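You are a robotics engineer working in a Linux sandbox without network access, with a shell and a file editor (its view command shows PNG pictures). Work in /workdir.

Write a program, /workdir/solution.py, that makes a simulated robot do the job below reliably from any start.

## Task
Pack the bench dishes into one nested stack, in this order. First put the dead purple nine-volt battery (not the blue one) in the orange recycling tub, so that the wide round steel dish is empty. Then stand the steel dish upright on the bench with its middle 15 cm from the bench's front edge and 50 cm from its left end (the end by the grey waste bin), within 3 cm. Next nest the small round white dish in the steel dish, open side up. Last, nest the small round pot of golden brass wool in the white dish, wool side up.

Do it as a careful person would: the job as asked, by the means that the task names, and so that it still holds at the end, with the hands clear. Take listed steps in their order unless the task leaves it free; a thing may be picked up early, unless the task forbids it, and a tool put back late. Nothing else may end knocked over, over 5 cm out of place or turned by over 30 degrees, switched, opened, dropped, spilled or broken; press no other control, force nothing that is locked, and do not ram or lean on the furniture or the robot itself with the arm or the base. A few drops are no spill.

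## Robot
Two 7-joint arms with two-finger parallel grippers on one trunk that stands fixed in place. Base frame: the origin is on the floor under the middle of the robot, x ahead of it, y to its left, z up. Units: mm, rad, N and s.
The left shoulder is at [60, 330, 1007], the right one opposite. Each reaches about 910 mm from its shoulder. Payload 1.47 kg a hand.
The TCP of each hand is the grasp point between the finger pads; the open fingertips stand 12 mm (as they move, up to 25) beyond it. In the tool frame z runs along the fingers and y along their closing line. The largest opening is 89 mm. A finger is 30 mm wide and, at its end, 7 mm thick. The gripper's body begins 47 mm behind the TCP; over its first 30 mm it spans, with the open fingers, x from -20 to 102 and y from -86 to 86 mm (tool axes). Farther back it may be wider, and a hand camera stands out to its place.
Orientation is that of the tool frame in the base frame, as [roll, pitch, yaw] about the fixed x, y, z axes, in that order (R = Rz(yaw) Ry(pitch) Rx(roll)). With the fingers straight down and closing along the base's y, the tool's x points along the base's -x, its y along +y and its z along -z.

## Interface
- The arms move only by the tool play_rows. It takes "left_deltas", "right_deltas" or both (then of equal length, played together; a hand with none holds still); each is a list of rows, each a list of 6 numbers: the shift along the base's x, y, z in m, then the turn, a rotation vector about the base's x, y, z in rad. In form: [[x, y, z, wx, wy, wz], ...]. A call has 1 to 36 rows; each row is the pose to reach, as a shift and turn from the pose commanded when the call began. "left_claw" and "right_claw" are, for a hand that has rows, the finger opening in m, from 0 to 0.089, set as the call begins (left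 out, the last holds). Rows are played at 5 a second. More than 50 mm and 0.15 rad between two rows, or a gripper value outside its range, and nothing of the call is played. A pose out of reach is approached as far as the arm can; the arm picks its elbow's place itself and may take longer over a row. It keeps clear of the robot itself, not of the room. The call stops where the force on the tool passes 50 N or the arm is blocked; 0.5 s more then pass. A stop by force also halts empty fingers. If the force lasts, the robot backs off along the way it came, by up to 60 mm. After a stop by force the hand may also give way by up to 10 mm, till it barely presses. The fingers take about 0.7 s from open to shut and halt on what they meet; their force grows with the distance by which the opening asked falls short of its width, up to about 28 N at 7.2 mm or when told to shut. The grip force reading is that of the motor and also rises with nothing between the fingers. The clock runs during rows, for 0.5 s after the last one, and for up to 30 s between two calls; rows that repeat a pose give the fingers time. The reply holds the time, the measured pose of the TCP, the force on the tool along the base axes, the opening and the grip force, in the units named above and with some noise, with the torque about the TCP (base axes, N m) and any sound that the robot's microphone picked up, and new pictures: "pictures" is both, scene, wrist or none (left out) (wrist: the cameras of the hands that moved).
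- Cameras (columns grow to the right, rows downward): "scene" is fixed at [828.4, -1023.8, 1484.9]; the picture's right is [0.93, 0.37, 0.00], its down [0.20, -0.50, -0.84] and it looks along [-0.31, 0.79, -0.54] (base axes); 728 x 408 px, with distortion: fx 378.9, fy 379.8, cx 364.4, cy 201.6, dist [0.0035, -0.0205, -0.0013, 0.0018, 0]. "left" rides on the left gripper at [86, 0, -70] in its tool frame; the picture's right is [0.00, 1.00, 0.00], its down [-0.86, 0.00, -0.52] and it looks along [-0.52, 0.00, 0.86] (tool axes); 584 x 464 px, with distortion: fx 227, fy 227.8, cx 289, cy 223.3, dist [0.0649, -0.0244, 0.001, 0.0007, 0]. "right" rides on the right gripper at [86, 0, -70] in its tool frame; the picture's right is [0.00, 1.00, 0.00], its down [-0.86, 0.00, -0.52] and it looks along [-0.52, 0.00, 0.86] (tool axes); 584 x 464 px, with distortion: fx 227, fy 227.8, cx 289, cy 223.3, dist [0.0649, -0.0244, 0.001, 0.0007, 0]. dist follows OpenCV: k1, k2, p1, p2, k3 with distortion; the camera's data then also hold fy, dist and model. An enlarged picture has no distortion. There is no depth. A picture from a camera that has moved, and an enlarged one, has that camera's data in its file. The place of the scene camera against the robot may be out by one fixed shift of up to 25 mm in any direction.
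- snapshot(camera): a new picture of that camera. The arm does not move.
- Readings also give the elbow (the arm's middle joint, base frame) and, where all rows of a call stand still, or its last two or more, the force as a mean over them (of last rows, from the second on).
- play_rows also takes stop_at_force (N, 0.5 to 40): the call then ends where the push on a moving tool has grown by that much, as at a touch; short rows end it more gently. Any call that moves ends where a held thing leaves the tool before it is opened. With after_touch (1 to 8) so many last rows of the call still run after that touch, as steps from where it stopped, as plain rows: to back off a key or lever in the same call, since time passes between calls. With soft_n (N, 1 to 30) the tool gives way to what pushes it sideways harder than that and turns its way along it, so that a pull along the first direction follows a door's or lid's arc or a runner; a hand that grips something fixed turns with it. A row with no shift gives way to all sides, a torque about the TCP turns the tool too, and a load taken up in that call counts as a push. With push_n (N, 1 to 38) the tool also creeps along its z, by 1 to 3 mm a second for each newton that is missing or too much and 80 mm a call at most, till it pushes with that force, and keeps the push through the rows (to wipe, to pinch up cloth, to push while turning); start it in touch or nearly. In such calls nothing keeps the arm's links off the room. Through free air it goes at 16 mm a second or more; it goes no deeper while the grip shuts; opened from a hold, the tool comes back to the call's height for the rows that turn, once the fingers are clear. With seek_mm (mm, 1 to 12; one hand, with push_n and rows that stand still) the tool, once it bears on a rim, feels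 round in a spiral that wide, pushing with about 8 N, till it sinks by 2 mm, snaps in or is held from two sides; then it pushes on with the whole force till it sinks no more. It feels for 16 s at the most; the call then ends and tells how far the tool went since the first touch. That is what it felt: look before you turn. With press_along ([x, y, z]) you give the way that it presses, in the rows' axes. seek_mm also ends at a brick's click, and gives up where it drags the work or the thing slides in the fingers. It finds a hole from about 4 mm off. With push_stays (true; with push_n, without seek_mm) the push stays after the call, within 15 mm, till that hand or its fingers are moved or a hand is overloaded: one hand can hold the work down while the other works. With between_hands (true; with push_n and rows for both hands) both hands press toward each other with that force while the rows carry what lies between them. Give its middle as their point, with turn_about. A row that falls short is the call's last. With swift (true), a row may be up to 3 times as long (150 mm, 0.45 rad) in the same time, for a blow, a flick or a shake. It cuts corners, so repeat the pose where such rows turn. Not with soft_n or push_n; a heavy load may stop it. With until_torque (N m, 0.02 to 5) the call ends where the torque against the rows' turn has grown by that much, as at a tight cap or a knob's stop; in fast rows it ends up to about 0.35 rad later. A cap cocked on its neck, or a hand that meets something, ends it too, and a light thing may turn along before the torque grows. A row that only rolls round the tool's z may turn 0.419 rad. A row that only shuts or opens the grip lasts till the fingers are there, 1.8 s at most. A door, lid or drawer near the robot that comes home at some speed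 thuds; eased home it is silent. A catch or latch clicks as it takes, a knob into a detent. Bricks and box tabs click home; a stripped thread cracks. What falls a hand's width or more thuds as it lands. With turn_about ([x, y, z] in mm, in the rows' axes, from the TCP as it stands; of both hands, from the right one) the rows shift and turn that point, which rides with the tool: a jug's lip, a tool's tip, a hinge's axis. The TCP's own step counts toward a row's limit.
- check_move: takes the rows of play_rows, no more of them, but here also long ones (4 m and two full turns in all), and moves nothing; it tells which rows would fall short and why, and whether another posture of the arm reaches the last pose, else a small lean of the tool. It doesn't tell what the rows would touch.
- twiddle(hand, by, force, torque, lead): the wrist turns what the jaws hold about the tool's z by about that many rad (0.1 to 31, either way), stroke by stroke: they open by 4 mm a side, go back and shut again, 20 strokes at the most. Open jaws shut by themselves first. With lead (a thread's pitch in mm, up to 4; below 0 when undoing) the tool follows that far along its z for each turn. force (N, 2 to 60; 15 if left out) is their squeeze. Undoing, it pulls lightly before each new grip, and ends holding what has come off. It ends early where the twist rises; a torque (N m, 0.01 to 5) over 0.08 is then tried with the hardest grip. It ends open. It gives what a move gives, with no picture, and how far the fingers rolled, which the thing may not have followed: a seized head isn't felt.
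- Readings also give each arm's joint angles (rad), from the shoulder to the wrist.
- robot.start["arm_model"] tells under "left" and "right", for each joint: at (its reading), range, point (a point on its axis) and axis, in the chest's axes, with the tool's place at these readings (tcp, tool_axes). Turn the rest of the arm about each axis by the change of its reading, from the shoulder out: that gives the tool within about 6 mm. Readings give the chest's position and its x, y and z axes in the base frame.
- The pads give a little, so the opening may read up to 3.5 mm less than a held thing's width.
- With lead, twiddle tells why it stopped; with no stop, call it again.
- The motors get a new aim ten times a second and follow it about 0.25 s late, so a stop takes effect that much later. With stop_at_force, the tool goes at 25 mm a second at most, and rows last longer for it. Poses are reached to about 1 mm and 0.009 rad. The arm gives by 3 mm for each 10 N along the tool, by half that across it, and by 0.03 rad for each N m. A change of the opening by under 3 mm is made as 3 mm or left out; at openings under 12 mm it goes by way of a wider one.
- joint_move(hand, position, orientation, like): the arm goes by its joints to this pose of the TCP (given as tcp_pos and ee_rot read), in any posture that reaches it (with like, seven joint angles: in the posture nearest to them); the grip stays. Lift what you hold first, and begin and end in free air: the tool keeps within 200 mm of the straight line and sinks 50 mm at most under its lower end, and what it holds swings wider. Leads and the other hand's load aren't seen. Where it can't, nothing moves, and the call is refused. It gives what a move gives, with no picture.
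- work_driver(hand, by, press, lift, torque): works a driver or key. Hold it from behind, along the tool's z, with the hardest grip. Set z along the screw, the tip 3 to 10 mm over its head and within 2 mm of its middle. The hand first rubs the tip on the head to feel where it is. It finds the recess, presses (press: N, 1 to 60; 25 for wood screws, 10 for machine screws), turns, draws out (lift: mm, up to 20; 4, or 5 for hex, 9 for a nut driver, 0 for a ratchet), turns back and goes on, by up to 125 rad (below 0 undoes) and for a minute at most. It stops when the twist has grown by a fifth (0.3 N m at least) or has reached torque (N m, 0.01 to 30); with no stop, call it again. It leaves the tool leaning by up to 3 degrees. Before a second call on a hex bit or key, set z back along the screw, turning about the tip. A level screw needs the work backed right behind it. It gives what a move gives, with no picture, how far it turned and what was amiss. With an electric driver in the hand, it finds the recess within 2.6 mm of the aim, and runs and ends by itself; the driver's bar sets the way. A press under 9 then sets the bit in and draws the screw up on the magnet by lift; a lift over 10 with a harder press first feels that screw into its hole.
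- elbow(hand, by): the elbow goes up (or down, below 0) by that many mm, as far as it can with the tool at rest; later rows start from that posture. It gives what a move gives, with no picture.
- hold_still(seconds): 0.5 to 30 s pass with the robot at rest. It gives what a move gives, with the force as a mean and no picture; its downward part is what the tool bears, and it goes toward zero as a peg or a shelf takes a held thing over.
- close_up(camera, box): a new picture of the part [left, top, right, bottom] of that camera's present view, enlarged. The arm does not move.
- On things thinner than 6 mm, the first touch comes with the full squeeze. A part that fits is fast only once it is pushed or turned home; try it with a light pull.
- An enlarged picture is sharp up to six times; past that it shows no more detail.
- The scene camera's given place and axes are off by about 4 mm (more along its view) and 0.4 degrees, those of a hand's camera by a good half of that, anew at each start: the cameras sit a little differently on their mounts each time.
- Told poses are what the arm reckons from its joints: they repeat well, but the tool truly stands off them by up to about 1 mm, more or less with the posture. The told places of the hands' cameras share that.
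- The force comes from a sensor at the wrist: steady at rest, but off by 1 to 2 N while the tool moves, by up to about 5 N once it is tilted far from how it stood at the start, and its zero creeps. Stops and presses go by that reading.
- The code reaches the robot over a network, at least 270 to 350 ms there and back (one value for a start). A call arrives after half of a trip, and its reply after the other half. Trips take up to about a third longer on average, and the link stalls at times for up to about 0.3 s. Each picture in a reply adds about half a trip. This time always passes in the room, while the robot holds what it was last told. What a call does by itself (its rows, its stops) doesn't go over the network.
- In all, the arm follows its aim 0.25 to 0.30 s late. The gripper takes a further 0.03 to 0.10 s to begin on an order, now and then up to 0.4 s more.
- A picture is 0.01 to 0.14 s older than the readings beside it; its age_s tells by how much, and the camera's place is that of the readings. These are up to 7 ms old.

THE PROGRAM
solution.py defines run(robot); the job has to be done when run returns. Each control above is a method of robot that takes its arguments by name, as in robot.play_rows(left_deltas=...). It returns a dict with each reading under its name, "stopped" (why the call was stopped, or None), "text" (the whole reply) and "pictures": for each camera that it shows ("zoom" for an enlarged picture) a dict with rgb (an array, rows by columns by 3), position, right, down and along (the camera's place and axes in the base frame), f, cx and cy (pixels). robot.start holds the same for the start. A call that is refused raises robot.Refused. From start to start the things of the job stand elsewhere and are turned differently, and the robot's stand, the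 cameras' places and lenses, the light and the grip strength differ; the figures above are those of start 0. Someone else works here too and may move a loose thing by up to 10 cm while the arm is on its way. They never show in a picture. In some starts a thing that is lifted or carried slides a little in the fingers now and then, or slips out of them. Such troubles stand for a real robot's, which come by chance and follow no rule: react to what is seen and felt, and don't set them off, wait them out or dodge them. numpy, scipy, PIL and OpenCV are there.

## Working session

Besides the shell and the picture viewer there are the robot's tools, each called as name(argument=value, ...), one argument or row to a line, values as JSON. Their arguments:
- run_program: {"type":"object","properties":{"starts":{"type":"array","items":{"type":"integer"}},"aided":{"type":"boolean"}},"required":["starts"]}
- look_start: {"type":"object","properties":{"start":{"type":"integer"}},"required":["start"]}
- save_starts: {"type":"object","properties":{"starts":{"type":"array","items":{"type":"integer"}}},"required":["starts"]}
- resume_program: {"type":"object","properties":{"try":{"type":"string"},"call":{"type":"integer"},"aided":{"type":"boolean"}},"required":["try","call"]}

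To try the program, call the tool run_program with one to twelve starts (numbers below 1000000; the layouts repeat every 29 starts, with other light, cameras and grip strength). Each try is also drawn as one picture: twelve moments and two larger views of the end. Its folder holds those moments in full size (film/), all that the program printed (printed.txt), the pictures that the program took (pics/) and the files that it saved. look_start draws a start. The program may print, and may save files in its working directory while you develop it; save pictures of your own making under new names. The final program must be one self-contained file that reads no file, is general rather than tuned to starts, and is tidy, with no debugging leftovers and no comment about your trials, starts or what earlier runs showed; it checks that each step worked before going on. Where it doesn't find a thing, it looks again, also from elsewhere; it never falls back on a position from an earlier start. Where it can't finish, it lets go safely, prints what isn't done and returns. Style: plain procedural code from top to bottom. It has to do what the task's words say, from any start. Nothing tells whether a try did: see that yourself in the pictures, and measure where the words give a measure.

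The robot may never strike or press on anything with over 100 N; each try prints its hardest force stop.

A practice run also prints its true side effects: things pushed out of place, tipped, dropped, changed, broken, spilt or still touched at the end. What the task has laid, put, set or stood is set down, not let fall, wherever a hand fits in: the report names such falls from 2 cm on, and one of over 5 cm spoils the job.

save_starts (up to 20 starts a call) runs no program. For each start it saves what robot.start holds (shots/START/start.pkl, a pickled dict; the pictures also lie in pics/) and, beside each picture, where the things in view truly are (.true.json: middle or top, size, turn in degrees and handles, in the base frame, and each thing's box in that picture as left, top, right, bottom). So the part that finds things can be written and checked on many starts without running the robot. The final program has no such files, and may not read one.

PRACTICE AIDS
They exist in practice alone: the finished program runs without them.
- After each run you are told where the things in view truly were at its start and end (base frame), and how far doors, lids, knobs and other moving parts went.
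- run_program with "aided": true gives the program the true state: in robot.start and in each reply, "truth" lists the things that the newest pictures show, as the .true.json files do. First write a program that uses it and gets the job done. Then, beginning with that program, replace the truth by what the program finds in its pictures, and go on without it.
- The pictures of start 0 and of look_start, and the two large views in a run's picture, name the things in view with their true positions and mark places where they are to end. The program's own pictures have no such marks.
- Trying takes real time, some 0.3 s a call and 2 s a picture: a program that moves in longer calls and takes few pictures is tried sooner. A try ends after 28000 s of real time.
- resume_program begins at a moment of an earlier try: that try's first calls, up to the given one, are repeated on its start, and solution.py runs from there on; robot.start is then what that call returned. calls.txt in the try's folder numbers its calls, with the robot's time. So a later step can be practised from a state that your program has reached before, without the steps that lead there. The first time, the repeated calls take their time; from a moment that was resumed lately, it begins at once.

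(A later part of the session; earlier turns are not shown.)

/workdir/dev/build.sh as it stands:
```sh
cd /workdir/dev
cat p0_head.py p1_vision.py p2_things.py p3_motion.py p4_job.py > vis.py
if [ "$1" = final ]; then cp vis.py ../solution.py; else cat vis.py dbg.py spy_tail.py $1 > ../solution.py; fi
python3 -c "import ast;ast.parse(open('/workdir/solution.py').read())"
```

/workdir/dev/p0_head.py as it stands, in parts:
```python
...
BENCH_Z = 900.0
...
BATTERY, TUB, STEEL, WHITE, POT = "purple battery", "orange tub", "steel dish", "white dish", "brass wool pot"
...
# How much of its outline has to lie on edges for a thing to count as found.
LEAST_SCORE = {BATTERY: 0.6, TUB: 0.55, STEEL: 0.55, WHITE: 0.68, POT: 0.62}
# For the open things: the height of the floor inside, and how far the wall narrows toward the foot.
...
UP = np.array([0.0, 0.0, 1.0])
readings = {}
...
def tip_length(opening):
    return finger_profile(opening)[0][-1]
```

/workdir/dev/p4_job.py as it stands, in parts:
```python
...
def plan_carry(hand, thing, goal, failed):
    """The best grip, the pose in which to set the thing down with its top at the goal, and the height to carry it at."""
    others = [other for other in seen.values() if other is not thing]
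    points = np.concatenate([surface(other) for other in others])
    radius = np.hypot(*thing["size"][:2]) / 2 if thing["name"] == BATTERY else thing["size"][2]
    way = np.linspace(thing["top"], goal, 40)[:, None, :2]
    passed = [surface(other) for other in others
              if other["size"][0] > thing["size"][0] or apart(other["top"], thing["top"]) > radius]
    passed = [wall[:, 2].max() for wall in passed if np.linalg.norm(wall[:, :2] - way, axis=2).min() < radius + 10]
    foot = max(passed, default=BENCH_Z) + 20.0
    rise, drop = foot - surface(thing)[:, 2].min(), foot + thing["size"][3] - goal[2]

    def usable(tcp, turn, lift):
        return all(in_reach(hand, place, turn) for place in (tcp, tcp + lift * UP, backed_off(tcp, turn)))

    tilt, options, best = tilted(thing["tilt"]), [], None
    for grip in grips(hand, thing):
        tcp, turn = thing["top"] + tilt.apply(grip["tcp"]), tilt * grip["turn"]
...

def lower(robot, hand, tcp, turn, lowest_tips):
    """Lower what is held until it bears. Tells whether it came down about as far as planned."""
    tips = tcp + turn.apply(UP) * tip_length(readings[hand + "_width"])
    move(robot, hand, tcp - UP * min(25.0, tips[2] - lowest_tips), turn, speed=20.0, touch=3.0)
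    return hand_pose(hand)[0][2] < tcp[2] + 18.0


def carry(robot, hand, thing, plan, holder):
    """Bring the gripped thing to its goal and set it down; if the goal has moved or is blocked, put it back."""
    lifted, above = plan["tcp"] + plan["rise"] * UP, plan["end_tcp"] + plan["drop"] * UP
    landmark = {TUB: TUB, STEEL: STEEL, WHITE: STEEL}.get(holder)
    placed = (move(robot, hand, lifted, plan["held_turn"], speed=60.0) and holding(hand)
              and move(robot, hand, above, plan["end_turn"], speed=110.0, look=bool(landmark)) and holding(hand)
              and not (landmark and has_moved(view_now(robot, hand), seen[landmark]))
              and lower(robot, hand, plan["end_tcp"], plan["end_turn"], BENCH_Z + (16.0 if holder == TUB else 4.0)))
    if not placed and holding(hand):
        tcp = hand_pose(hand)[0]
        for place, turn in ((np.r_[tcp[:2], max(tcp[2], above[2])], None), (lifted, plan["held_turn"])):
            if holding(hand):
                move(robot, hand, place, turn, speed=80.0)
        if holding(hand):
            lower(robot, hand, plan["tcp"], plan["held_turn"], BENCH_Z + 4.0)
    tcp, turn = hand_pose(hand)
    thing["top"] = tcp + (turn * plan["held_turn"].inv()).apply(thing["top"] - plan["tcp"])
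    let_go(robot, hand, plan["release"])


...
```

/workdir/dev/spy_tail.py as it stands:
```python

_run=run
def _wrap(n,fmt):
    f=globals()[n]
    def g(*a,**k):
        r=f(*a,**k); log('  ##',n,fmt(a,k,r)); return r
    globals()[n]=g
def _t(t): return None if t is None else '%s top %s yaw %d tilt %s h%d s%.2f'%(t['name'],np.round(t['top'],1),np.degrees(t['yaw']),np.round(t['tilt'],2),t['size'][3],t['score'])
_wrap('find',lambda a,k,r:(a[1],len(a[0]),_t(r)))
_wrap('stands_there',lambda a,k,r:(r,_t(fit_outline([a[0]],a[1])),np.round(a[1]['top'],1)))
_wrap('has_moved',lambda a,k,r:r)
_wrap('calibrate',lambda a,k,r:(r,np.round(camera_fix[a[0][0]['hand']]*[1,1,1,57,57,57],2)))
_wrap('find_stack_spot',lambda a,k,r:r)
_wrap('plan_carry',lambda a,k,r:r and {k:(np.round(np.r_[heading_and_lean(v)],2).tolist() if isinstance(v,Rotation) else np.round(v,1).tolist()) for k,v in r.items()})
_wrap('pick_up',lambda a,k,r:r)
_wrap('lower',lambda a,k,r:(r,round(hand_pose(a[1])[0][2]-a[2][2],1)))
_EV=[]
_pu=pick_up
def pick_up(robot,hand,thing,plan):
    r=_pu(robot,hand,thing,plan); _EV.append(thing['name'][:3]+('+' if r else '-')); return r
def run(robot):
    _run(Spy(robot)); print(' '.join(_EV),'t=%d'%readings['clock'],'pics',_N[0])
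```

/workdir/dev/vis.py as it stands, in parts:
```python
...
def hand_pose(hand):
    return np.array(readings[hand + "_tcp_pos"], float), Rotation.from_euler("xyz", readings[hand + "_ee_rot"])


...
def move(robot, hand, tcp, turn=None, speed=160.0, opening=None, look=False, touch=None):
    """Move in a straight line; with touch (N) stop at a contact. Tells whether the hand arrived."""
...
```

```bash
cd /workdir; for d in runs/011_start* runs/009_start* runs/008_start*; do echo == $d; awk '/plan_carry.*.width.: 64/{p=1} p&&/^t/{print $1,$3,$5,$6,$7,"F",$9,$10,$11,"w",$13,"g",$15,$18,$19,$20,$21,$26; n++} p&&/true brass/{print "     ",$5,$6,$7,$8,$9} /## lower|## find/{p=0}' $d/log.txt | awk '$11+0>55 && $11+0<66 || /left/ || /^      /' | head -24; done 2>&1 | head -190
```

```text
== runs/011_start31
t233.2 n4 [529.9, -360.4, 934.2] F [0.0, -0.4, -0.4] w 64.1 g 27.6 pic 44   
      [530.0, -357.0, 913.0] 10.0 0
t259.0 n4 [528.9, -356.8, 934.5] F [0.1, -0.1, -0.3] w 63.6 g 27.8 pic 50   
      [536.0, -360.0, 913.0] 7.0 0
t285.4 n4 [534.9, -359.7, 935.2] F [0.1, 0.0, -0.1] w 63.6 g 27.4 pic 56   
      [535.0, -360.0, 913.0] 5.0 0
t310.7 n4 [534.5, -359.0, 934.8] F [-0.3, -0.1, 2.3] w 63.1 g 27.7 pic 62   
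      [535.0, -359.0, 913.0] 5.0 0
t313.4 n8 [534.2, -359.4, 998.0] F [-0.1, 0.1, -2.0] w 63.1 g 27.7     
      [535.0, -360.0, 976.0] 5.0 0
t317.5 n16 [593.9, -78.1, 998.3] F [-0.2, -0.3, -1.7] w 63.1 g 27.7 pic 63   
      [595.0, -78.0, 977.0] 5.0 1
t321.1 n18 [594.5, -78.2, 957.8] F [-0.1, -0.2, -0.3] w 63.1 g 27.9 stopped in row 13 on
      [595.0, -78.0, 936.0] 5.0 0
== runs/011_start32
t217.6 n4 [560.5, -428.6, 934.5] F [0.2, 0.3, 0.7] w 64.0 g 27.3 pic 45   
      [563.0, -430.0, 913.0] 112.0 0
t220.3 n8 [561.9, -428.4, 997.2] F [0.2, 0.2, -1.2] w 64.0 g 27.3     
      [564.0, -429.0, 976.0] 112.0 0
t225.5 n21 [646.6, -30.4, 997.9] F [0.2, 0.0, -1.3] w 64.0 g 27.8 pic 46   
      [649.0, -32.0, 977.0] 112.0 0
t229.0 n18 [647.7, -30.2, 957.9] F [0.7, 0.1, 0.6] w 64.0 g 27.7 stopped in row 12 on
      [650.0, -32.0, 937.0] 112.0 0
== runs/011_start33
t190.4 n4 [533.0, -482.7, 933.8] F [-0.1, -0.3, -0.4] w 63.5 g 19.8 pic 38   
      [536.0, -484.0, 913.0] 112.0 0
      [535.0, -484.0, 913.0] 115.0 0
t217.7 n4 [534.1, -483.4, 934.5] F [-0.1, -0.4, 0.0] w 63.5 g 19.8 pic 44   
t220.5 n8 [534.8, -483.6, 998.2] F [-0.1, -0.2, -2.1] w 63.5 g 20.0     
      [536.0, -484.0, 977.0] 114.0 0
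      [570.0, -224.0, 913.0] 118.0 0
t247.7 n4 [569.2, -224.2, 934.8] F [-0.2, 0.0, -0.1] w 64.1 g 20.0 pic 51   
      [570.0, -224.0, 913.0] 117.0 0
t250.7 n8 [568.4, -223.8, 997.4] F [-0.5, -0.2, -2.2] w 64.1 g 20.1     
      [569.0, -224.0, 976.0] 118.0 0
t253.8 n11 [592.4, -31.3, 998.5] F [0.0, -0.1, -2.1] w 64.1 g 19.7 pic 52   
      [593.0, -31.0, 977.0] 118.0 1
t257.6 n19 [592.9, -31.7, 957.9] F [-0.3, 0.4, -0.3] w 63.5 g 19.7 stopped in row 13 on
      [593.0, -32.0, 936.0] 114.0 0
== runs/011_start34
t191.3 n4 [475.1, -495.3, 934.7] F [-0.1, 0.1, 0.0] w 64.0 g 24.7 pic 38   
      [475.0, -496.0, 913.0] 50.0 0
t194.1 n8 [475.3, -495.8, 998.2] F [0.1, 0.3, -1.6] w 63.6 g 24.3     
      [475.0, -496.0, 974.0] 45.0 0
      [503.0, -301.0, 913.0] 42.0 0
t221.1 n4 [502.5, -301.5, 934.1] F [-0.3, 0.3, 0.1] w 64.0 g 24.9 pic 45   
      [503.0, -302.0, 913.0] 42.0 0
t223.8 n8 [502.7, -302.3, 998.4] F [0.1, 0.3, -1.8] w 64.0 g 24.7     
      [503.0, -303.0, 977.0] 42.0 0
t228.1 n17 [545.6, 17.5, 997.9] F [0.0, 0.2, -1.6] w 64.0 g 25.3 pic 46   
      [546.0, 17.0, 976.0] 42.0 1
t231.7 n18 [545.4, 17.3, 957.8] F [0.1, 0.6, -0.1] w 64.0 g 24.7 stopped in row 12 on
      [546.0, 17.0, 937.0] 42.0 0
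== runs/011_start35
t189.2 n4 [609.4, -460.1, 934.6] F [0.2, 0.0, -0.2] w 63.6 g 27.8 pic 38   
t191.9 n8 [609.4, -460.1, 997.5] F [0.0, 0.1, -1.7] w 63.6 g 28.0     
      [611.0, -460.0, 976.0] -2.0 1
t197.6 n24 [595.7, 22.2, 998.6] F [0.3, 0.0, -1.7] w 63.6 g 28.4 pic 39   
      [597.0, 22.0, 977.0] -2.0 1
t201.2 n19 [595.7, 21.7, 957.8] F [0.1, 0.2, -1.7] w 63.6 g 28.2 stopped in row 13 on
      [597.0, 22.0, 936.0] -2.0 0
== runs/011_start37
t184.4 n4 [528.4, -434.5, 934.9] F [0.2, 0.3, 0.0] w 63.7 g 25.3 pic 38   
      [528.0, -435.0, 913.0] 73.0 0
t187.1 n8 [528.3, -433.6, 997.8] F [0.3, 0.1, -1.9] w 63.7 g 26.1     
      [528.0, -434.0, 976.0] 73.0 0
t191.8 n19 [593.8, -83.3, 998.3] F [0.5, 0.3, -1.6] w 63.7 g 25.0 pic 39   
      [594.0, -84.0, 976.0] 70.0 0
t195.2 n18 [593.9, -83.2, 958.2] F [-0.3, 0.3, 0.2] w 63.7 g 24.8 stopped in row 12 on
      [594.0, -83.0, 936.0] 70.0 0
== runs/011_start38
t188.7 n4 [568.7, -291.9, 935.1] F [0.1, -0.1, 0.0] w 64.0 g 28.2 pic 38   
      [572.0, -292.0, 913.0] -155.0 0
t191.5 n8 [567.8, -291.7, 999.1] F [0.1, -0.1, -1.7] w 64.0 g 28.2     
      [571.0, -291.0, 977.0] -155.0 0
t195.8 n17 [643.2, 17.5, 997.1] F [0.1, -0.1, -1.7] w 64.0 g 27.7 pic 39   
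      [647.0, 18.0, 975.0] -155.0 0
t199.4 n18 [643.7, 18.0, 957.8] F [0.2, 0.1, -0.1] w 64.0 g 28.1 stopped in row 12 on
      [647.0, 18.0, 936.0] -155.0 0
== runs/011_start39
t185.2 n4 [611.3, -560.7, 934.9] F [0.1, 0.3, 0.3] w 63.6 g 26.0 pic 38   
t187.8 n8 [611.2, -560.6, 997.6] F [0.2, 0.4, -1.6] w 63.6 g 25.9     
      [611.0, -561.0, 976.0] 24.0 0
t193.6 n25 [599.6, -70.1, 998.3] F [0.1, 0.0, -1.0] w 63.6 g 26.0 pic 39   
      [600.0, -71.0, 977.0] 24.0 0
t197.2 n19 [600.2, -70.4, 958.5] F [-0.5, -0.4, -0.2] w 63.6 g 26.1 stopped in row 13 on
      [600.0, -71.0, 937.0] 24.0 0
== runs/011_start40
t186.5 n4 [542.3, -283.1, 934.1] F [0.1, -0.4, -0.2] w 64.1 g 27.6 pic 38   
      [543.0, -283.0, 913.0] 111.0 0
t189.2 n8 [542.6, -283.1, 997.8] F [0.1, -0.3, -1.8] w 64.1 g 27.5     
      [544.0, -283.0, 977.0] 111.0 0
t193.3 n16 [545.3, 18.6, 997.0] F [0.3, -0.3, -2.1] w 64.1 g 27.6 pic 39   
      [546.0, 19.0, 976.0] 111.0 0
t196.8 n18 [546.1, 18.3, 957.7] F [0.1, -0.2, -0.3] w 64.1 g 27.4 stopped in row 12 on
      [547.0, 19.0, 937.0] 111.0 0
== runs/011_start41
t192.6 n4 [515.0, -499.5, 934.5] F [-0.2, 0.2, 0.1] w 63.6 g 26.7 pic 38   
t195.3 n8 [514.9, -499.2, 998.9] F [0.0, 0.3, -1.5] w 63.6 g 26.0     
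      [515.0, -499.0, 977.0] 146.0 0
t201.2 n24 [547.2, -30.1, 999.2] F [-0.1, 0.2, -1.0] w 63.6 g 26.9 pic 39   
      [547.0, -29.0, 978.0] 146.0 0
t204.9 n19 [548.2, -29.8, 957.7] F [0.1, 0.4, 0.2] w 63.6 g 26.4 stopped in row 13 on
      [548.0, -29.0, 936.0] 146.0 0
== runs/011_start42
t206.0 n4 [476.1, -413.4, 934.1] F [0.0, -0.1, 0.1] w 64.0 g 27.8 pic 42   
      [477.0, -413.0, 913.0] 58.0 0
t208.6 n8 [475.4, -413.9, 998.5] F [0.1, -0.3, -1.5] w 64.0 g 27.8     
      [476.0, -414.0, 977.0] 58.0 0
t213.6 n21 [589.4, -26.0, 998.1] F [-0.1, -0.2, -1.5] w 64.0 g 28.1 pic 43   
      [590.0, -26.0, 977.0] 58.0 0
t217.0 n18 [590.4, -26.5, 958.1] F [0.5, 0.3, 0.2] w 64.0 g 27.8 stopped in row 12 on
      [591.0, -27.0, 937.0] 58.0 0
== runs/011_start44
t220.3 n4 [620.3, -523.9, 934.9] F [-0.4, 0.5, -0.1] w 63.2 g 24.5 pic 44   
t223.0 n8 [620.4, -524.7, 998.3] F [0.0, 0.6, -1.8] w 63.2 g 24.4     
      [621.0, -525.0, 976.0] 25.0 0
      [589.0, -321.0, 913.0] 26.0 0
t250.1 n4 [588.3, -321.3, 934.4] F [-0.2, 0.6, 0.3] w 63.6 g 25.2 pic 51   
t252.8 n8 [588.7, -320.5, 999.0] F [-0.2, 0.7, -1.7] w 63.6 g 24.3     
      [590.0, -320.0, 977.0] 26.0 0
t256.9 n16 [546.7, -27.7, 998.9] F [-0.2, 0.3, -1.5] w 63.6 g 24.9 pic 52   
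      [548.0, -28.0, 978.0] 26.0 0
t260.5 n19 [547.1, -28.3, 958.1] F [0.2, 0.6, 0.2] w 63.6 g 24.5 stopped in row 13 on
      [548.0, -28.0, 937.0] 26.0 0
== runs/009_start1
t209.3 n4 [653.1, -315.6, 934.1] F [0.1, 0.2, -0.1] w 63.6 g 28.1 pic 43   
      [654.0, -315.0, 913.0] 31.0 0
t212.0 n8 [653.3, -314.9, 998.5] F [0.1, 0.0, -1.8] w 63.6 g 27.9     
      [654.0, -314.0, 977.0] 31.0 0
t216.0 n16 [640.7, -24.2, 997.2] F [0.2, -0.2, -1.4] w 63.6 g 28.5 pic 44   
      [641.0, -23.0, 976.0] 31.0 0
t219.5 n18 [640.6, -25.4, 957.9] F [-0.5, 0.3, -1.6] w 63.6 g 27.9 stopped in row 12 on
      [641.0, -24.0, 937.0] 31.0 0
== runs/009_start14
t189.4 n4 [711.8, -463.2, 934.1] F [-0.2, 0.1, 0.3] w 63.6 g 27.9 pic 38   
      [717.0, -464.0, 913.0] 157.0 0
t192.1 n8 [713.3, -463.5, 997.7] F [-0.3, 0.5, -1.3] w 63.6 g 27.9     
      [718.0, -464.0, 976.0] 157.0 0
t197.9 n25 [631.0, 20.5, 997.7] F [-0.2, 0.3, -1.3] w 63.6 g 27.7 pic 39   
      [636.0, 20.0, 977.0] 157.0 0
t201.4 n18 [632.5, 20.3, 957.8] F [-0.4, -0.1, 0.9] w 63.6 g 27.4 stopped in row 12 on
      [637.0, 19.0, 937.0] 157.0 0
== runs/009_start16
t186.8 n4 [586.8, -536.1, 933.8] F [-0.3, 0.3, 0.4] w 63.5 g 27.9 pic 38   
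t189.4 n8 [587.2, -535.6, 998.5] F [-0.8, 0.2, -1.5] w 63.5 g 27.0     
      [587.0, -536.0, 978.0] 153.0 0
t195.4 n26 [589.0, -28.4, 998.5] F [-0.7, 0.2, -1.2] w 63.5 g 27.8 pic 39   
      [589.0, -28.0, 978.0] 153.0 0
t198.9 n18 [589.6, -27.7, 957.8] F [-0.6, 0.7, 0.4] w 63.5 g 27.8 stopped in row 12 on
      [589.0, -28.0, 937.0] 153.0 0
== runs/009_start20
== runs/009_start24
t187.6 n4 [594.0, -505.8, 933.9] F [0.3, 0.1, -0.6] w 63.5 g 27.5 pic 38   
      [599.0, -503.0, 913.0] 135.0 0
t215.2 n4 [597.5, -504.3, 934.7] F [0.0, 0.0, -0.3] w 63.2 g 28.1 pic 44   
      [599.0, -504.0, 913.0] 135.0 0
t217.9 n8 [597.5, -504.6, 998.0] F [0.1, -0.1, -2.0] w 63.2 g 27.8     
      [599.0, -504.0, 976.0] 135.0 0
t223.2 n22 [587.9, -78.7, 998.0] F [0.0, -0.1, -2.0] w 63.2 g 27.7 pic 45   
      [588.0, -78.0, 970.0] 136.0 0
t226.4 n18 [588.0, -78.5, 962.5] F [0.3, 0.0, -1.5] w 63.2 g 27.9 stopped in row 11 on
      [588.0, -78.0, 934.0] 135.0 0
== runs/009_start7
t189.1 n4 [653.1, -378.4, 934.4] F [-0.2, -0.1, 0.1] w 64.0 g 21.6 pic 38   
      [656.0, -379.0, 913.0] 125.0 0
t191.8 n8 [652.5, -378.6, 997.3] F [0.0, 0.3, -1.8] w 64.0 g 22.0     
      [655.0, -379.0, 976.0] 124.0 0
t196.9 n21 [632.9, 20.1, 997.6] F [-0.2, 0.0, -1.4] w 64.0 g 22.2 pic 39   
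      [636.0, 20.0, 976.0] 125.0 0
t200.5 n18 [633.0, 20.5, 957.5] F [0.0, 0.8, 0.4] w 64.0 g 21.7 stopped in row 13 on
      [636.0, 20.0, 936.0] 125.0 0
== runs/008_start0
t194.4 n4 [662.0, -193.5, 934.1] F [0.2, 0.7, 0.2] w 63.6 g 27.7 pic 38   
      [662.0, -194.0, 913.0] -161.0 0
t197.1 n8 [662.2, -193.2, 998.5] F [0.0, 0.4, -1.5] w 63.6 g 27.9     
      [663.0, -194.0, 977.0] -161.0 0
t200.2 n11 [587.8, -30.3, 998.1] F [-0.2, 0.0, -1.5] w 63.6 g 27.9 pic 39   
      [588.0, -31.0, 977.0] -161.0 1
t203.8 n18 [587.8, -31.0, 958.2] F [0.0, 1.0, -1.3] w 63.6 g 27.6 stopped in row 12 on
      [588.0, -31.0, 937.0] -161.0 0
== runs/008_start1
t241.0 n4 [653.6, -314.9, 933.8] F [0.0, 0.3, 0.0] w 63.6 g 27.8 pic 55   
t243.7 n8 [653.7, -314.3, 997.7] F [0.3, 0.1, -1.7] w 63.6 g 27.7     
      [654.0, -314.0, 977.0] 31.0 1
t247.6 n15 [629.2, -30.4, 998.5] F [-0.1, -0.2, -1.4] w 63.6 g 27.7 pic 56   
      [629.0, -30.0, 978.0] 31.0 0
t251.2 n19 [629.5, -30.0, 957.9] F [-0.1, 0.3, 0.3] w 63.6 g 28.3 stopped in row 13 on
      [629.0, -29.0, 937.0] 31.0 0
```

```bash
cd /workdir/dev; python3 - <<'E'
import re
s=open('p4_job.py').read()
s=s.replace("foot = max(passed, default=BENCH_Z) + 20.0","foot = max(passed, default=BENCH_Z) + (26.0 if thing[\"name\"] == BATTERY else 20.0)")
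old=s[s.index("def lower("):s.index("def carry(")]
new='''def lower(robot, hand, tcp, turn, holder):
    """Lower what is held until it bears. Tells whether it came down about as far as planned."""
    lowest_tips, slack = (BENCH_Z + 16.0, 30.0) if holder == TUB else (BENCH_Z + 4.0, 18.0)
    tips = tcp + turn.apply(UP) * tip_length(readings[hand + "_width"])
    move(robot, hand, tcp - UP * min(25.0, tips[2] - lowest_tips), turn, speed=20.0, touch=3.0)
    return hand_pose(hand)[0][2] < tcp[2] + slack


'''
s=s.replace(old,new)
s=s.replace('''plan["end_turn"], BENCH_Z + (16.0 if holder == TUB else 4.0)))''','''plan["end_turn"], holder))''')
s=s.replace('''plan["held_turn"], BENCH_Z + 4.0)''','''plan["held_turn"], None)''')
open('p4_job.py','w').write(s)
s=open('p0_head.py').read()
s=s.replace("LEAST_SCORE = {BATTERY: 0.6, TUB: 0.55, STEEL: 0.55,","LEAST_SCORE = {BATTERY: 0.52, TUB: 0.55, STEEL: 0.5,")
open('p0_head.py','w').write(s)
E
sh build.sh; grep -n "lower(" p4_job.py
```

```text
182:def lower(robot, hand, tcp, turn, holder):
197:              and lower(robot, hand, plan["end_tcp"], plan["end_turn"], holder))
204:            lower(robot, hand, plan["tcp"], plan["held_turn"], None)
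```

run_program(
  starts=[46,47,48,50,51,52,54,55,56,57,58,49],
  aided=true,
)

```text
start 46: the program ran to its end; ended at 217 s after 68 calls; force stops 0; side effects: none; picture: runs/012_start46/film.png
truly, at the start (base frame, mm): nine volt battery middle [540.0, 110.0, 938.0], turned -90.0 degrees; battery recycling tub middle [511.0, 249.0, 930.0], turned 2.0 degrees; parts dish middle [540.0, 110.0, 921.0], turned -90.0 degrees; bare bench front top [540.0, -170.0, 900.0], turned -90.0 degrees; oil dish middle [520.0, -271.0, 916.0], turned 64.0 degrees; brass wool pot middle [508.0, -432.0, 913.0], turned -42.0 degrees
truly, at the end (base frame, mm): nine volt battery middle [512.0, 250.0, 928.0], turned -90.0 degrees; battery recycling tub middle [511.0, 249.0, 930.0], turned 2.0 degrees; parts dish middle [546.0, -80.0, 921.0], turned -89.0 degrees; bare bench front top [540.0, -170.0, 900.0], turned -90.0 degrees; oil dish middle [548.0, -76.0, 930.0], turned 62.0 degrees; brass wool pot middle [550.0, -72.0, 934.0], turned -40.0 degrees; solder spool middle [720.0, -380.0, 917.0], turned -150.0 degrees; wiring block middle [730.0, -285.0, 916.0], turned -90.0 degrees; grimy bridge cover middle [725.0, 150.0, 908.0], turned -78.0 degrees; black probe lead middle [755.0, -202.0, 903.0]; spare pickup middle [730.0, 50.0, 908.0], turned -82.0 degrees; grimy knob middle [800.0, 120.0, 910.0], turned -90.0 degrees; red probe lead middle [753.0, -106.0, 903.0]; iron cord middle [755.0, -579.0, 906.0]; nine volt battery middle [710.0, -15.0, 924.0], turned -90.0 degrees; soldering iron middle [919.0, -468.0, 943.0], turned -90.0 degrees
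truly, parts that move: cleaner start button slides from 0 (shut) to 3 (open) mm: -0 at the start, -0 to -0 on the way, -0 at the end; heat dial turns from 0 (shut) to 240 (open) degrees: 0 at the start, 0 to 0 on the way, 0 at the end
Done: the battery is in the tub, and the three dishes stand nested on their spot.
pur+ ste+ whi+ bra+ t=217 pics 41

start 47: the program ran to its end; ended at 267 s after 90 calls; force stops 0; side effects: none; picture: runs/012_start47/film.png
truly, at the start (base frame, mm): nine volt battery middle [540.0, 160.0, 938.0], turned -90.0 degrees; battery recycling tub middle [583.0, 316.0, 930.0], turned 76.0 degrees; parts dish middle [540.0, 160.0, 921.0], turned -90.0 degrees; bare bench front top [540.0, -120.0, 900.0], turned -90.0 degrees; oil dish middle [515.0, -220.0, 916.0], turned 85.0 degrees; brass wool pot middle [501.0, -549.0, 913.0], turned -32.0 degrees
truly, at the end (base frame, mm): nine volt battery middle [583.0, 315.0, 928.0], turned -108.0 degrees; battery recycling tub middle [583.0, 316.0, 930.0], turned 76.0 degrees; parts dish middle [547.0, -29.0, 921.0], turned -90.0 degrees; bare bench front top [540.0, -120.0, 900.0], turned -90.0 degrees; oil dish middle [546.0, -27.0, 930.0], turned 87.0 degrees; brass wool pot middle [545.0, -28.0, 934.0], turned -32.0 degrees; solder spool middle [720.0, -330.0, 917.0], turned -150.0 degrees; grimy bridge cover middle [725.0, 200.0, 908.0], turned -78.0 degrees; wiring block middle [730.0, -235.0, 916.0], turned -90.0 degrees; rusty screw middle [801.0, 265.0, 903.0], turned -90.0 degrees; spare pickup middle [730.0, 100.0, 908.0], turned -82.0 degrees; rusty screw middle [810.0, 253.0, 903.0], turned -70.0 degrees; grimy knob middle [800.0, 170.0, 910.0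], turned -90.0 degrees; black probe lead middle [755.0, -152.0, 903.0]; nine volt battery middle [710.0, 35.0, 924.0], turned -90.0 degrees; iron cord middle [755.0, -529.0, 906.0]
truly, parts that move: cleaner start button slides from 0 (shut) to 3 (open) mm: -0 at the start, -0 to -0 on the way, -0 at the end; ultrasonic cleaner lid turns from 0 (shut) to 98 (open) degrees: -0 at the start, -0 to -0 on the way, -0 at the end; heat dial turns from 0 (shut) to 240 (open) degrees: 0 at the start, 0 to 0 on the way, 0 at the end; soldering station switch turns from -22 (shut) to 22 (open) degrees: -22 at the start, -22 to -22 on the way, -22 at the end
Done: the battery is in the tub, and the three dishes stand nested on their spot.
pur+ pur+ ste+ whi+ bra+ bra+ t=266 pics 54

start 48: the program ran to its end; ended at 215 s after 68 calls; force stops 0; side effects: none; picture: runs/012_start48/film.png
truly, at the start (base frame, mm): nine volt battery middle [640.0, 210.0, 938.0], turned -90.0 degrees; battery recycling tub middle [637.0, 448.0, 930.0], turned 161.0 degrees; parts dish middle [640.0, 210.0, 921.0], turned -90.0 degrees; bare bench front top [640.0, -70.0, 900.0], turned -90.0 degrees; oil dish middle [583.0, -170.0, 916.0], turned -92.0 degrees; brass wool pot middle [702.0, -173.0, 913.0], turned 165.0 degrees
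truly, at the end (base frame, mm): nine volt battery middle [637.0, 449.0, 928.0], turned -15.0 degrees; battery recycling tub middle [637.0, 448.0, 930.0], turned 162.0 degrees; parts dish middle [646.0, 22.0, 921.0], turned -89.0 degrees; bare bench front top [640.0, -70.0, 900.0], turned -90.0 degrees; oil dish middle [643.0, 18.0, 930.0], turned -93.0 degrees; brass wool pot middle [643.0, 17.0, 934.0], turned 166.0 degrees; grimy bridge cover middle [825.0, 250.0, 908.0], turned -78.0 degrees; solder spool middle [820.0, -280.0, 917.0], turned -150.0 degrees; spare pickup middle [830.0, 150.0, 908.0], turned -82.0 degrees; wiring block middle [830.0, -185.0, 916.0], turned -90.0 degrees; nine volt battery middle [810.0, 85.0, 924.0], turned -90.0 degrees; iron cord middle [855.0, -479.0, 906.0]; rusty screw middle [901.0, 315.0, 903.0], turned -90.0 degrees; grimy knob middle [900.0, 220.0, 910.0], turned -90.0 degrees
truly, parts that move: cleaner start button slides from 0 (shut) to 3 (open) mm: -0 at the start, -0 to -0 on the way, -0 at the end; heat dial turns from 0 (shut) to 240 (open) degrees: 0 at the start, 0 to 0 on the way, 0 at the end; soldering station switch turns from -22 (shut) to 22 (open) degrees: -22 at the start, -22 to -22 on the way, -22 at the end
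Done: the battery is in the tub, and the three dishes stand nested on their spot.
pur+ ste+ whi+ bra+ t=214 pics 41

start 50: the program ran to its end; ended at 221 s after 68 calls; force stops 0; side effects: none; picture: runs/012_start50/film.png
truly, at the start (base frame, mm): nine volt battery middle [590.0, 160.0, 938.0], turned -90.0 degrees; battery recycling tub middle [489.0, 396.0, 930.0], turned 66.0 degrees; parts dish middle [590.0, 160.0, 921.0], turned -90.0 degrees; bare bench front top [590.0, -120.0, 900.0], turned -90.0 degrees; oil dish middle [550.0, -183.0, 916.0], turned -83.0 degrees; brass wool pot middle [534.0, -426.0, 913.0], turned -24.0 degrees
truly, at the end (base frame, mm): nine volt battery middle [490.0, 395.0, 928.0], turned -120.0 degrees; battery recycling tub middle [489.0, 396.0, 930.0], turned 66.0 degrees; parts dish middle [596.0, -28.0, 921.0], turned -90.0 degrees; bare bench front top [590.0, -120.0, 900.0], turned -90.0 degrees; oil dish middle [597.0, -28.0, 930.0], turned -83.0 degrees; brass wool pot middle [597.0, -27.0, 934.0], turned -23.0 degrees; solder spool middle [770.0, -330.0, 917.0], turned -150.0 degrees; grimy bridge cover middle [775.0, 200.0, 908.0], turned -78.0 degrees; wiring block middle [780.0, -235.0, 916.0], turned -90.0 degrees; spare pickup middle [780.0, 100.0, 908.0], turned -82.0 degrees; rusty screw middle [851.0, 265.0, 903.0], turned -90.0 degrees; nine volt battery middle [760.0, 35.0, 924.0], turned -90.0 degrees; black probe lead middle [805.0, -152.0, 903.0]; rusty screw middle [860.0, 253.0, 903.0], turned -70.0 degrees; grimy knob middle [850.0, 170.0, 910.0], turned -90.0 degrees; iron cord middle [805.0, -529.0, 906.0]
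truly, parts that move: cleaner start button slides from 0 (shut) to 3 (open) mm: -0 at the start, -0 to -0 on the way, -0 at the end; heat dial turns from 0 (shut) to 240 (open) degrees: 0 at the start, 0 to 0 on the way, 0 at the end; soldering station switch turns from -22 (shut) to 22 (open) degrees: -22 at the start, -22 to -22 on the way, -22 at the end; meter dial turns from 0 (shut) to 100 (open) degrees: 0 at the start, 0 to 0 on the way, 0 at the end
Done: the battery is in the tub, and the three dishes stand nested on their spot.
pur+ ste+ whi+ bra+ t=221 pics 41

start 51: the program ran to its end; ended at 272 s after 86 calls; force stops 0; side effects: none; picture: runs/012_start51/film.png
truly, at the start (base frame, mm): nine volt battery middle [590.0, 160.0, 938.0], turned -90.0 degrees; battery recycling tub middle [505.0, 417.0, 930.0], turned -9.0 degrees; parts dish middle [590.0, 160.0, 921.0], turned -90.0 degrees; bare bench front top [590.0, -120.0, 900.0], turned -90.0 degrees; oil dish middle [518.0, -242.0, 916.0], turned 70.0 degrees; brass wool pot middle [541.0, -480.0, 913.0], turned 5.0 degrees
truly, at the end (base frame, mm): nine volt battery middle [506.0, 417.0, 928.0], turned -15.0 degrees; battery recycling tub middle [505.0, 417.0, 930.0], turned -9.0 degrees; parts dish middle [596.0, -29.0, 921.0], turned -82.0 degrees; bare bench front top [590.0, -120.0, 900.0], turned -90.0 degrees; oil dish middle [593.0, -29.0, 930.0], turned 72.0 degrees; brass wool pot middle [594.0, -29.0, 934.0], turned 8.0 degrees; solder spool middle [770.0, -330.0, 917.0], turned -150.0 degrees; grimy bridge cover middle [775.0, 200.0, 908.0], turned -78.0 degrees; wiring block middle [780.0, -235.0, 916.0], turned -90.0 degrees; spare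 pickup middle [780.0, 100.0, 908.0], turned -82.0 degrees; rusty screw middle [851.0, 265.0, 903.0], turned -90.0 degrees; nine volt battery middle [760.0, 35.0, 924.0], turned -90.0 degrees; rusty screw middle [860.0, 253.0, 903.0], turned -70.0 degrees; black probe lead middle [805.0, -152.0, 903.0]; grimy knob middle [850.0, 170.0, 910.0], turned -90.0 degrees; iron cord middle [805.0, -529.0, 906.0]
truly, parts that move: cleaner start button slides from 0 (shut) to 3 (open) mm: -0 at the start, -0 to -0 on the way, -0 at the end; heat dial turns from 0 (shut) to 240 (open) degrees: 0 at the start, 0 to 0 on the way, 0 at the end; soldering station switch turns from -22 (shut) to 22 (open) degrees: -22 at the start, -22 to -22 on the way, -22 at the end
Done: the battery is in the tub, and the three dishes stand nested on their spot.
pur+ ste+ ste+ ste+ whi+ bra+ t=271 pics 51

start 52: the program ran to its end; ended at 211 s after 68 calls; force stops 0; side effects: none; picture: runs/012_start52/film.png
truly, at the start (base frame, mm): nine volt battery middle [590.0, 160.0, 938.0], turned -90.0 degrees; battery recycling tub middle [553.0, 404.0, 930.0], turned 50.0 degrees; parts dish middle [590.0, 160.0, 921.0], turned -90.0 degrees; bare bench front top [590.0, -120.0, 900.0], turned -90.0 degrees; oil dish middle [526.0, -186.0, 916.0], turned 10.0 degrees; brass wool pot middle [555.0, -330.0, 913.0], turned 50.0 degrees
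truly, at the end (base frame, mm): nine volt battery middle [553.0, 404.0, 928.0], turned -135.0 degrees; battery recycling tub middle [553.0, 404.0, 930.0], turned 50.0 degrees; parts dish middle [597.0, -28.0, 921.0], turned -90.0 degrees; bare bench front top [590.0, -120.0, 900.0], turned -90.0 degrees; oil dish middle [597.0, -27.0, 930.0], turned 12.0 degrees; brass wool pot middle [596.0, -28.0, 934.0], turned 49.0 degrees; solder spool middle [770.0, -330.0, 917.0], turned -150.0 degrees; grimy bridge cover middle [775.0, 200.0, 908.0], turned -78.0 degrees; wiring block middle [780.0, -235.0, 916.0], turned -90.0 degrees; spare pickup middle [780.0, 100.0, 908.0], turned -82.0 degrees; rusty screw middle [851.0, 265.0, 903.0], turned -90.0 degrees; black probe lead middle [805.0, -152.0, 903.0]; nine volt battery middle [760.0, 35.0, 924.0], turned -90.0 degrees; rusty screw middle [860.0, 253.0, 903.0], turned -70.0 degrees; grimy knob middle [850.0, 170.0, 910.0], turned -90.0 degrees; iron cord middle [805.0, -529.0, 906.0]
truly, parts that move: cleaner start button slides from 0 (shut) to 3 (open) mm: -0 at the start, -0 to -0 on the way, -0 at the end; heat dial turns from 0 (shut) to 240 (open) degrees: 0 at the start, 0 to 0 on the way, 0 at the end; soldering station switch turns from -22 (shut) to 22 (open) degrees: -22 at the start, -22 to -22 on the way, -22 at the end; meter dial turns from 0 (shut) to 100 (open) degrees: 0 at the start, 0 to 0 on the way, 0 at the end
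Done: the battery is in the tub, and the three dishes stand nested on their spot.
pur+ ste+ whi+ bra+ t=210 pics 41

start 54: the program ran to its end; ended at 229 s after 73 calls; force stops 0; side effects: none; picture: runs/012_start54/film.png
truly, at the start (base frame, mm): nine volt battery middle [640.0, 110.0, 938.0], turned -90.0 degrees; battery recycling tub middle [528.0, 288.0, 930.0], turned 70.0 degrees; parts dish middle [640.0, 110.0, 921.0], turned -90.0 degrees; bare bench front top [640.0, -170.0, 900.0], turned -90.0 degrees; oil dish middle [575.0, -248.0, 916.0], turned 144.0 degrees; brass wool pot middle [578.0, -545.0, 913.0], turned 124.0 degrees
truly, at the end (base frame, mm): nine volt battery middle [529.0, 288.0, 928.0], turned -105.0 degrees; battery recycling tub middle [528.0, 288.0, 930.0], turned 70.0 degrees; parts dish middle [645.0, -80.0, 921.0], turned -88.0 degrees; bare bench front top [640.0, -170.0, 900.0], turned -90.0 degrees; oil dish middle [643.0, -80.0, 930.0], turned 146.0 degrees; brass wool pot middle [643.0, -80.0, 934.0], turned 125.0 degrees; solder spool middle [820.0, -380.0, 917.0], turned -150.0 degrees; wiring block middle [830.0, -285.0, 916.0], turned -90.0 degrees; grimy bridge cover middle [825.0, 150.0, 908.0], turned -78.0 degrees; black probe lead middle [855.0, -202.0, 903.0]
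truly, parts that move: cleaner start button slides from 0 (shut) to 3 (open) mm: -0 at the start, -0 to -0 on the way, -0 at the end; heat dial turns from 0 (shut) to 240 (open) degrees: 0 at the start, 0 to 0 on the way, 0 at the end; meter dial turns from 0 (shut) to 100 (open) degrees: 0 at the start, 0 to 0 on the way, 0 at the end; soldering station switch turns from -22 (shut) to 22 (open) degrees: -22 at the start, -22 to -22 on the way, -22 at the end
Done: the battery is in the tub, and the three dishes stand nested on their spot.
pur+ ste- ste+ whi+ bra+ t=229 pics 46

start 55: the program ran to its end; ended at 218 s after 68 calls; force stops 0; side effects: none; picture: runs/012_start55/film.png
truly, at the start (base frame, mm): nine volt battery middle [640.0, 110.0, 938.0], turned -90.0 degrees; battery recycling tub middle [701.0, 331.0, 930.0], turned 99.0 degrees; parts dish middle [640.0, 110.0, 921.0], turned -90.0 degrees; bare bench front top [640.0, -170.0, 900.0], turned -90.0 degrees; oil dish middle [583.0, -363.0, 916.0], turned 133.0 degrees; brass wool pot middle [715.0, -391.0, 913.0], turned 3.0 degrees
truly, at the end (base frame, mm): battery recycling tub middle [701.0, 331.0, 930.0], turned 99.0 degrees; parts dish middle [643.0, -79.0, 921.0], turned -89.0 degrees; bare bench front top [640.0, -170.0, 900.0], turned -90.0 degrees; oil dish middle [642.0, -79.0, 930.0], turned 134.0 degrees; brass wool pot middle [641.0, -79.0, 934.0], turned 4.0 degrees; solder spool middle [820.0, -380.0, 917.0], turned -150.0 degrees; wiring block middle [830.0, -285.0, 916.0], turned -90.0 degrees; grimy bridge cover middle [825.0, 150.0, 908.0], turned -78.0 degrees; black probe lead middle [855.0, -202.0, 903.0]
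truly, parts that move: cleaner start button slides from 0 (shut) to 3 (open) mm: -0 at the start, -0 to -0 on the way, -0 at the end; heat dial turns from 0 (shut) to 240 (open) degrees: 0 at the start, 0 to 0 on the way, 0 at the end; meter dial turns from 0 (shut) to 100 (open) degrees: 0 at the start, 0 to 0 on the way, 0 at the end; soldering station switch turns from -22 (shut) to 22 (open) degrees: -22 at the start, -22 to -22 on the way, -22 at the end; fume fan switch turns from -22 (shut) to 22 (open) degrees: -22 at the start, -22 to -22 on the way, -22 at the end
Done: the battery is in the tub, and the three dishes stand nested on their spot.
pur+ ste+ whi+ bra+ t=217 pics 41

start 56: the program ran to its end; ended at 220 s after 68 calls; force stops 0; side effects: none; picture: runs/012_start56/film.png
truly, at the start (base frame, mm): nine volt battery middle [590.0, 160.0, 938.0], turned -90.0 degrees; battery recycling tub middle [558.0, 429.0, 930.0], turned 88.0 degrees; parts dish middle [590.0, 160.0, 921.0], turned -90.0 degrees; bare bench front top [590.0, -120.0, 900.0], turned -90.0 degrees; oil dish middle [547.0, -250.0, 916.0], turned 32.0 degrees; brass wool pot middle [630.0, -521.0, 913.0], turned 55.0 degrees
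truly, at the end (base frame, mm): battery recycling tub middle [558.0, 429.0, 930.0], turned 88.0 degrees; parts dish middle [598.0, -29.0, 921.0], turned -89.0 degrees; bare bench front top [590.0, -120.0, 900.0], turned -90.0 degrees; oil dish middle [596.0, -27.0, 930.0], turned 34.0 degrees; brass wool pot middle [596.0, -28.0, 934.0], turned 55.0 degrees; solder spool middle [770.0, -330.0, 917.0], turned -150.0 degrees; grimy bridge cover middle [775.0, 200.0, 908.0], turned -78.0 degrees; wiring block middle [780.0, -235.0, 916.0], turned -90.0 degrees; spare pickup middle [780.0, 100.0, 908.0], turned -82.0 degrees; black probe lead middle [805.0, -152.0, 903.0]; nine volt battery middle [760.0, 35.0, 924.0], turned -90.0 degrees; grimy knob middle [850.0, 170.0, 910.0], turned -90.0 degrees; iron cord middle [805.0, -529.0, 906.0]
truly, parts that move: cleaner start button slides from 0 (shut) to 3 (open) mm: -0 at the start, -0 to -0 on the way, -0 at the end; heat dial turns from 0 (shut) to 240 (open) degrees: 0 at the start, 0 to 0 on the way, 0 at the end; soldering station switch turns from -22 (shut) to 22 (open) degrees: -22 at the start, -22 to -22 on the way, -22 at the end; meter dial turns from 0 (shut) to 100 (open) degrees: 0 at the start, 0 to 0 on the way, 0 at the end
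Done: the battery is in the tub, and the three dishes stand nested on their spot.
pur+ ste+ whi+ bra+ t=220 pics 41

start 57: the program ran to its end; ended at 234 s after 73 calls; force stops 0; side effects: none; picture: runs/012_start57/film.png
truly, at the start (base frame, mm): nine volt battery middle [590.0, 160.0, 938.0], turned -90.0 degrees; battery recycling tub middle [656.0, 383.0, 930.0], turned -75.0 degrees; parts dish middle [590.0, 160.0, 921.0], turned -90.0 degrees; bare bench front top [590.0, -120.0, 900.0], turned -90.0 degrees; oil dish middle [548.0, -243.0, 916.0], turned 52.0 degrees; brass wool pot middle [595.0, -393.0, 913.0], turned -100.0 degrees
truly, at the end (base frame, mm): battery recycling tub middle [657.0, 383.0, 930.0], turned -75.0 degrees; parts dish middle [594.0, -27.0, 921.0], turned -94.0 degrees; bare bench front top [590.0, -120.0, 900.0], turned -90.0 degrees; oil dish middle [592.0, -30.0, 930.0], turned 54.0 degrees; brass wool pot middle [592.0, -30.0, 934.0], turned -100.0 degrees; solder spool middle [770.0, -330.0, 917.0], turned -150.0 degrees; grimy bridge cover middle [775.0, 200.0, 908.0], turned -78.0 degrees; wiring block middle [780.0, -235.0, 916.0], turned -90.0 degrees; spare pickup middle [780.0, 100.0, 908.0], turned -82.0 degrees; nine volt battery middle [760.0, 35.0, 924.0], turned -90.0 degrees; black probe lead middle [805.0, -152.0, 903.0]; grimy knob middle [850.0, 170.0, 910.0], turned -90.0 degrees; iron cord middle [805.0, -529.0, 906.0]
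truly, parts that move: cleaner start button slides from 0 (shut) to 3 (open) mm: -0 at the start, -0 to -0 on the way, -0 at the end; heat dial turns from 0 (shut) to 240 (open) degrees: 0 at the start, 0 to 0 on the way, 0 at the end; soldering station switch turns from -22 (shut) to 22 (open) degrees: -22 at the start, -22 to -22 on the way, -22 at the end; meter dial turns from 0 (shut) to 100 (open) degrees: 0 at the start, 0 to 0 on the way, 0 at the end
Done: the battery is in the tub, and the three dishes stand nested on their spot.
pur+ ste- ste+ whi+ bra+ t=234 pics 46

start 58: the program ran to its end; ended at 212 s after 68 calls; force stops 0; side effects: none; picture: runs/012_start58/film.png
truly, at the start (base frame, mm): nine volt battery middle [590.0, 160.0, 938.0], turned -90.0 degrees; battery recycling tub middle [566.0, 334.0, 930.0], turned -176.0 degrees; parts dish middle [590.0, 160.0, 921.0], turned -90.0 degrees; bare bench front top [590.0, -120.0, 900.0], turned -90.0 degrees; oil dish middle [540.0, -210.0, 916.0], turned 145.0 degrees; brass wool pot middle [662.0, -193.0, 913.0], turned -161.0 degrees
truly, at the end (base frame, mm): nine volt battery middle [567.0, 334.0, 928.0], turned 0.0 degrees; battery recycling tub middle [566.0, 334.0, 930.0], turned -176.0 degrees; parts dish middle [595.0, -29.0, 921.0], turned -89.0 degrees; bare bench front top [590.0, -120.0, 900.0], turned -90.0 degrees; oil dish middle [591.0, -34.0, 930.0], turned 144.0 degrees; brass wool pot middle [592.0, -33.0, 934.0], turned -160.0 degrees; solder spool middle [770.0, -330.0, 917.0], turned -150.0 degrees; grimy bridge cover middle [775.0, 200.0, 908.0], turned -78.0 degrees; wiring block middle [780.0, -235.0, 916.0], turned -90.0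 degrees; spare pickup middle [780.0, 100.0, 908.0], turned -82.0 degrees; rusty screw middle [851.0, 265.0, 903.0], turned -90.0 degrees; nine volt battery middle [760.0, 35.0, 924.0], turned -90.0 degrees; rusty screw middle [860.0, 253.0, 903.0], turned -70.0 degrees; black probe lead middle [805.0, -152.0, 903.0]; grimy knob middle [850.0, 170.0, 910.0], turned -90.0 degrees; iron cord middle [805.0, -529.0, 906.0]
truly, parts that move: cleaner start button slides from 0 (shut) to 3 (open) mm: -0 at the start, -0 to -0 on the way, -0 at the end; heat dial turns from 0 (shut) to 240 (open) degrees: 0 at the start, 0 to 0 on the way, 0 at the end; soldering station switch turns from -22 (shut) to 22 (open) degrees: -22 at the start, -22 to -22 on the way, -22 at the end; meter dial turns from 0 (shut) to 100 (open) degrees: 0 at the start, 0 to 0 on the way, 0 at the end
Done: the battery is in the tub, and the three dishes stand nested on their spot.
pur+ ste+ whi+ bra+ t=212 pics 41

start 49: the program ran to its end; ended at 261 s after 83 calls; force stops 0; side effects: none; picture: runs/012_start49/film.png
truly, at the start (base frame, mm): nine volt battery middle [540.0, 160.0, 938.0], turned -90.0 degrees; battery recycling tub middle [450.0, 326.0, 930.0], turned -126.0 degrees; parts dish middle [540.0, 160.0, 921.0], turned -90.0 degrees; bare bench front top [540.0, -120.0, 900.0], turned -90.0 degrees; oil dish middle [512.0, -202.0, 916.0], turned -141.0 degrees; brass wool pot middle [456.0, -422.0, 913.0], turned -52.0 degrees
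truly, at the end (base frame, mm): nine volt battery middle [451.0, 326.0, 928.0], turned -120.0 degrees; battery recycling tub middle [450.0, 326.0, 930.0], turned -126.0 degrees; parts dish middle [549.0, -28.0, 921.0], turned -89.0 degrees; bare bench front top [540.0, -120.0, 900.0], turned -90.0 degrees; oil dish middle [546.0, -29.0, 930.0], turned -141.0 degrees; brass wool pot middle [547.0, -29.0, 934.0], turned -55.0 degrees; solder spool middle [720.0, -330.0, 917.0], turned -150.0 degrees; grimy bridge cover middle [725.0, 200.0, 908.0], turned -78.0 degrees; wiring block middle [730.0, -235.0, 916.0], turned -90.0 degrees; spare pickup middle [730.0, 100.0, 908.0], turned -82.0 degrees; grimy knob middle [800.0, 170.0, 910.0], turned -90.0 degrees; black probe lead middle [755.0, -152.0, 903.0]; nine volt battery middle [710.0, 35.0, 924.0], turned -90.0 degrees; iron cord middle [755.0, -529.0, 906.0]; soldering iron middle [919.0, -418.0, 943.0], turned -90.0 degrees; red probe lead middle [753.0, -55.0, 903.0]
truly, parts that move: cleaner start button slides from 0 (shut) to 3 (open) mm: -0 at the start, -0 to -0 on the way, -0 at the end; ultrasonic cleaner lid turns from 0 (shut) to 98 (open) degrees: -0 at the start, -0 to -0 on the way, -0 at the end; heat dial turns from 0 (shut) to 240 (open) degrees: 0 at the start, 0 to 0 on the way, 0 at the end; soldering station switch turns from -22 (shut) to 22 (open) degrees: -22 at the start, -22 to -22 on the way, -22 at the end
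Done: the battery is in the tub, and the three dishes stand nested on their spot.
pur+ ste- ste+ whi+ bra+ bra+ t=261 pics 52
```

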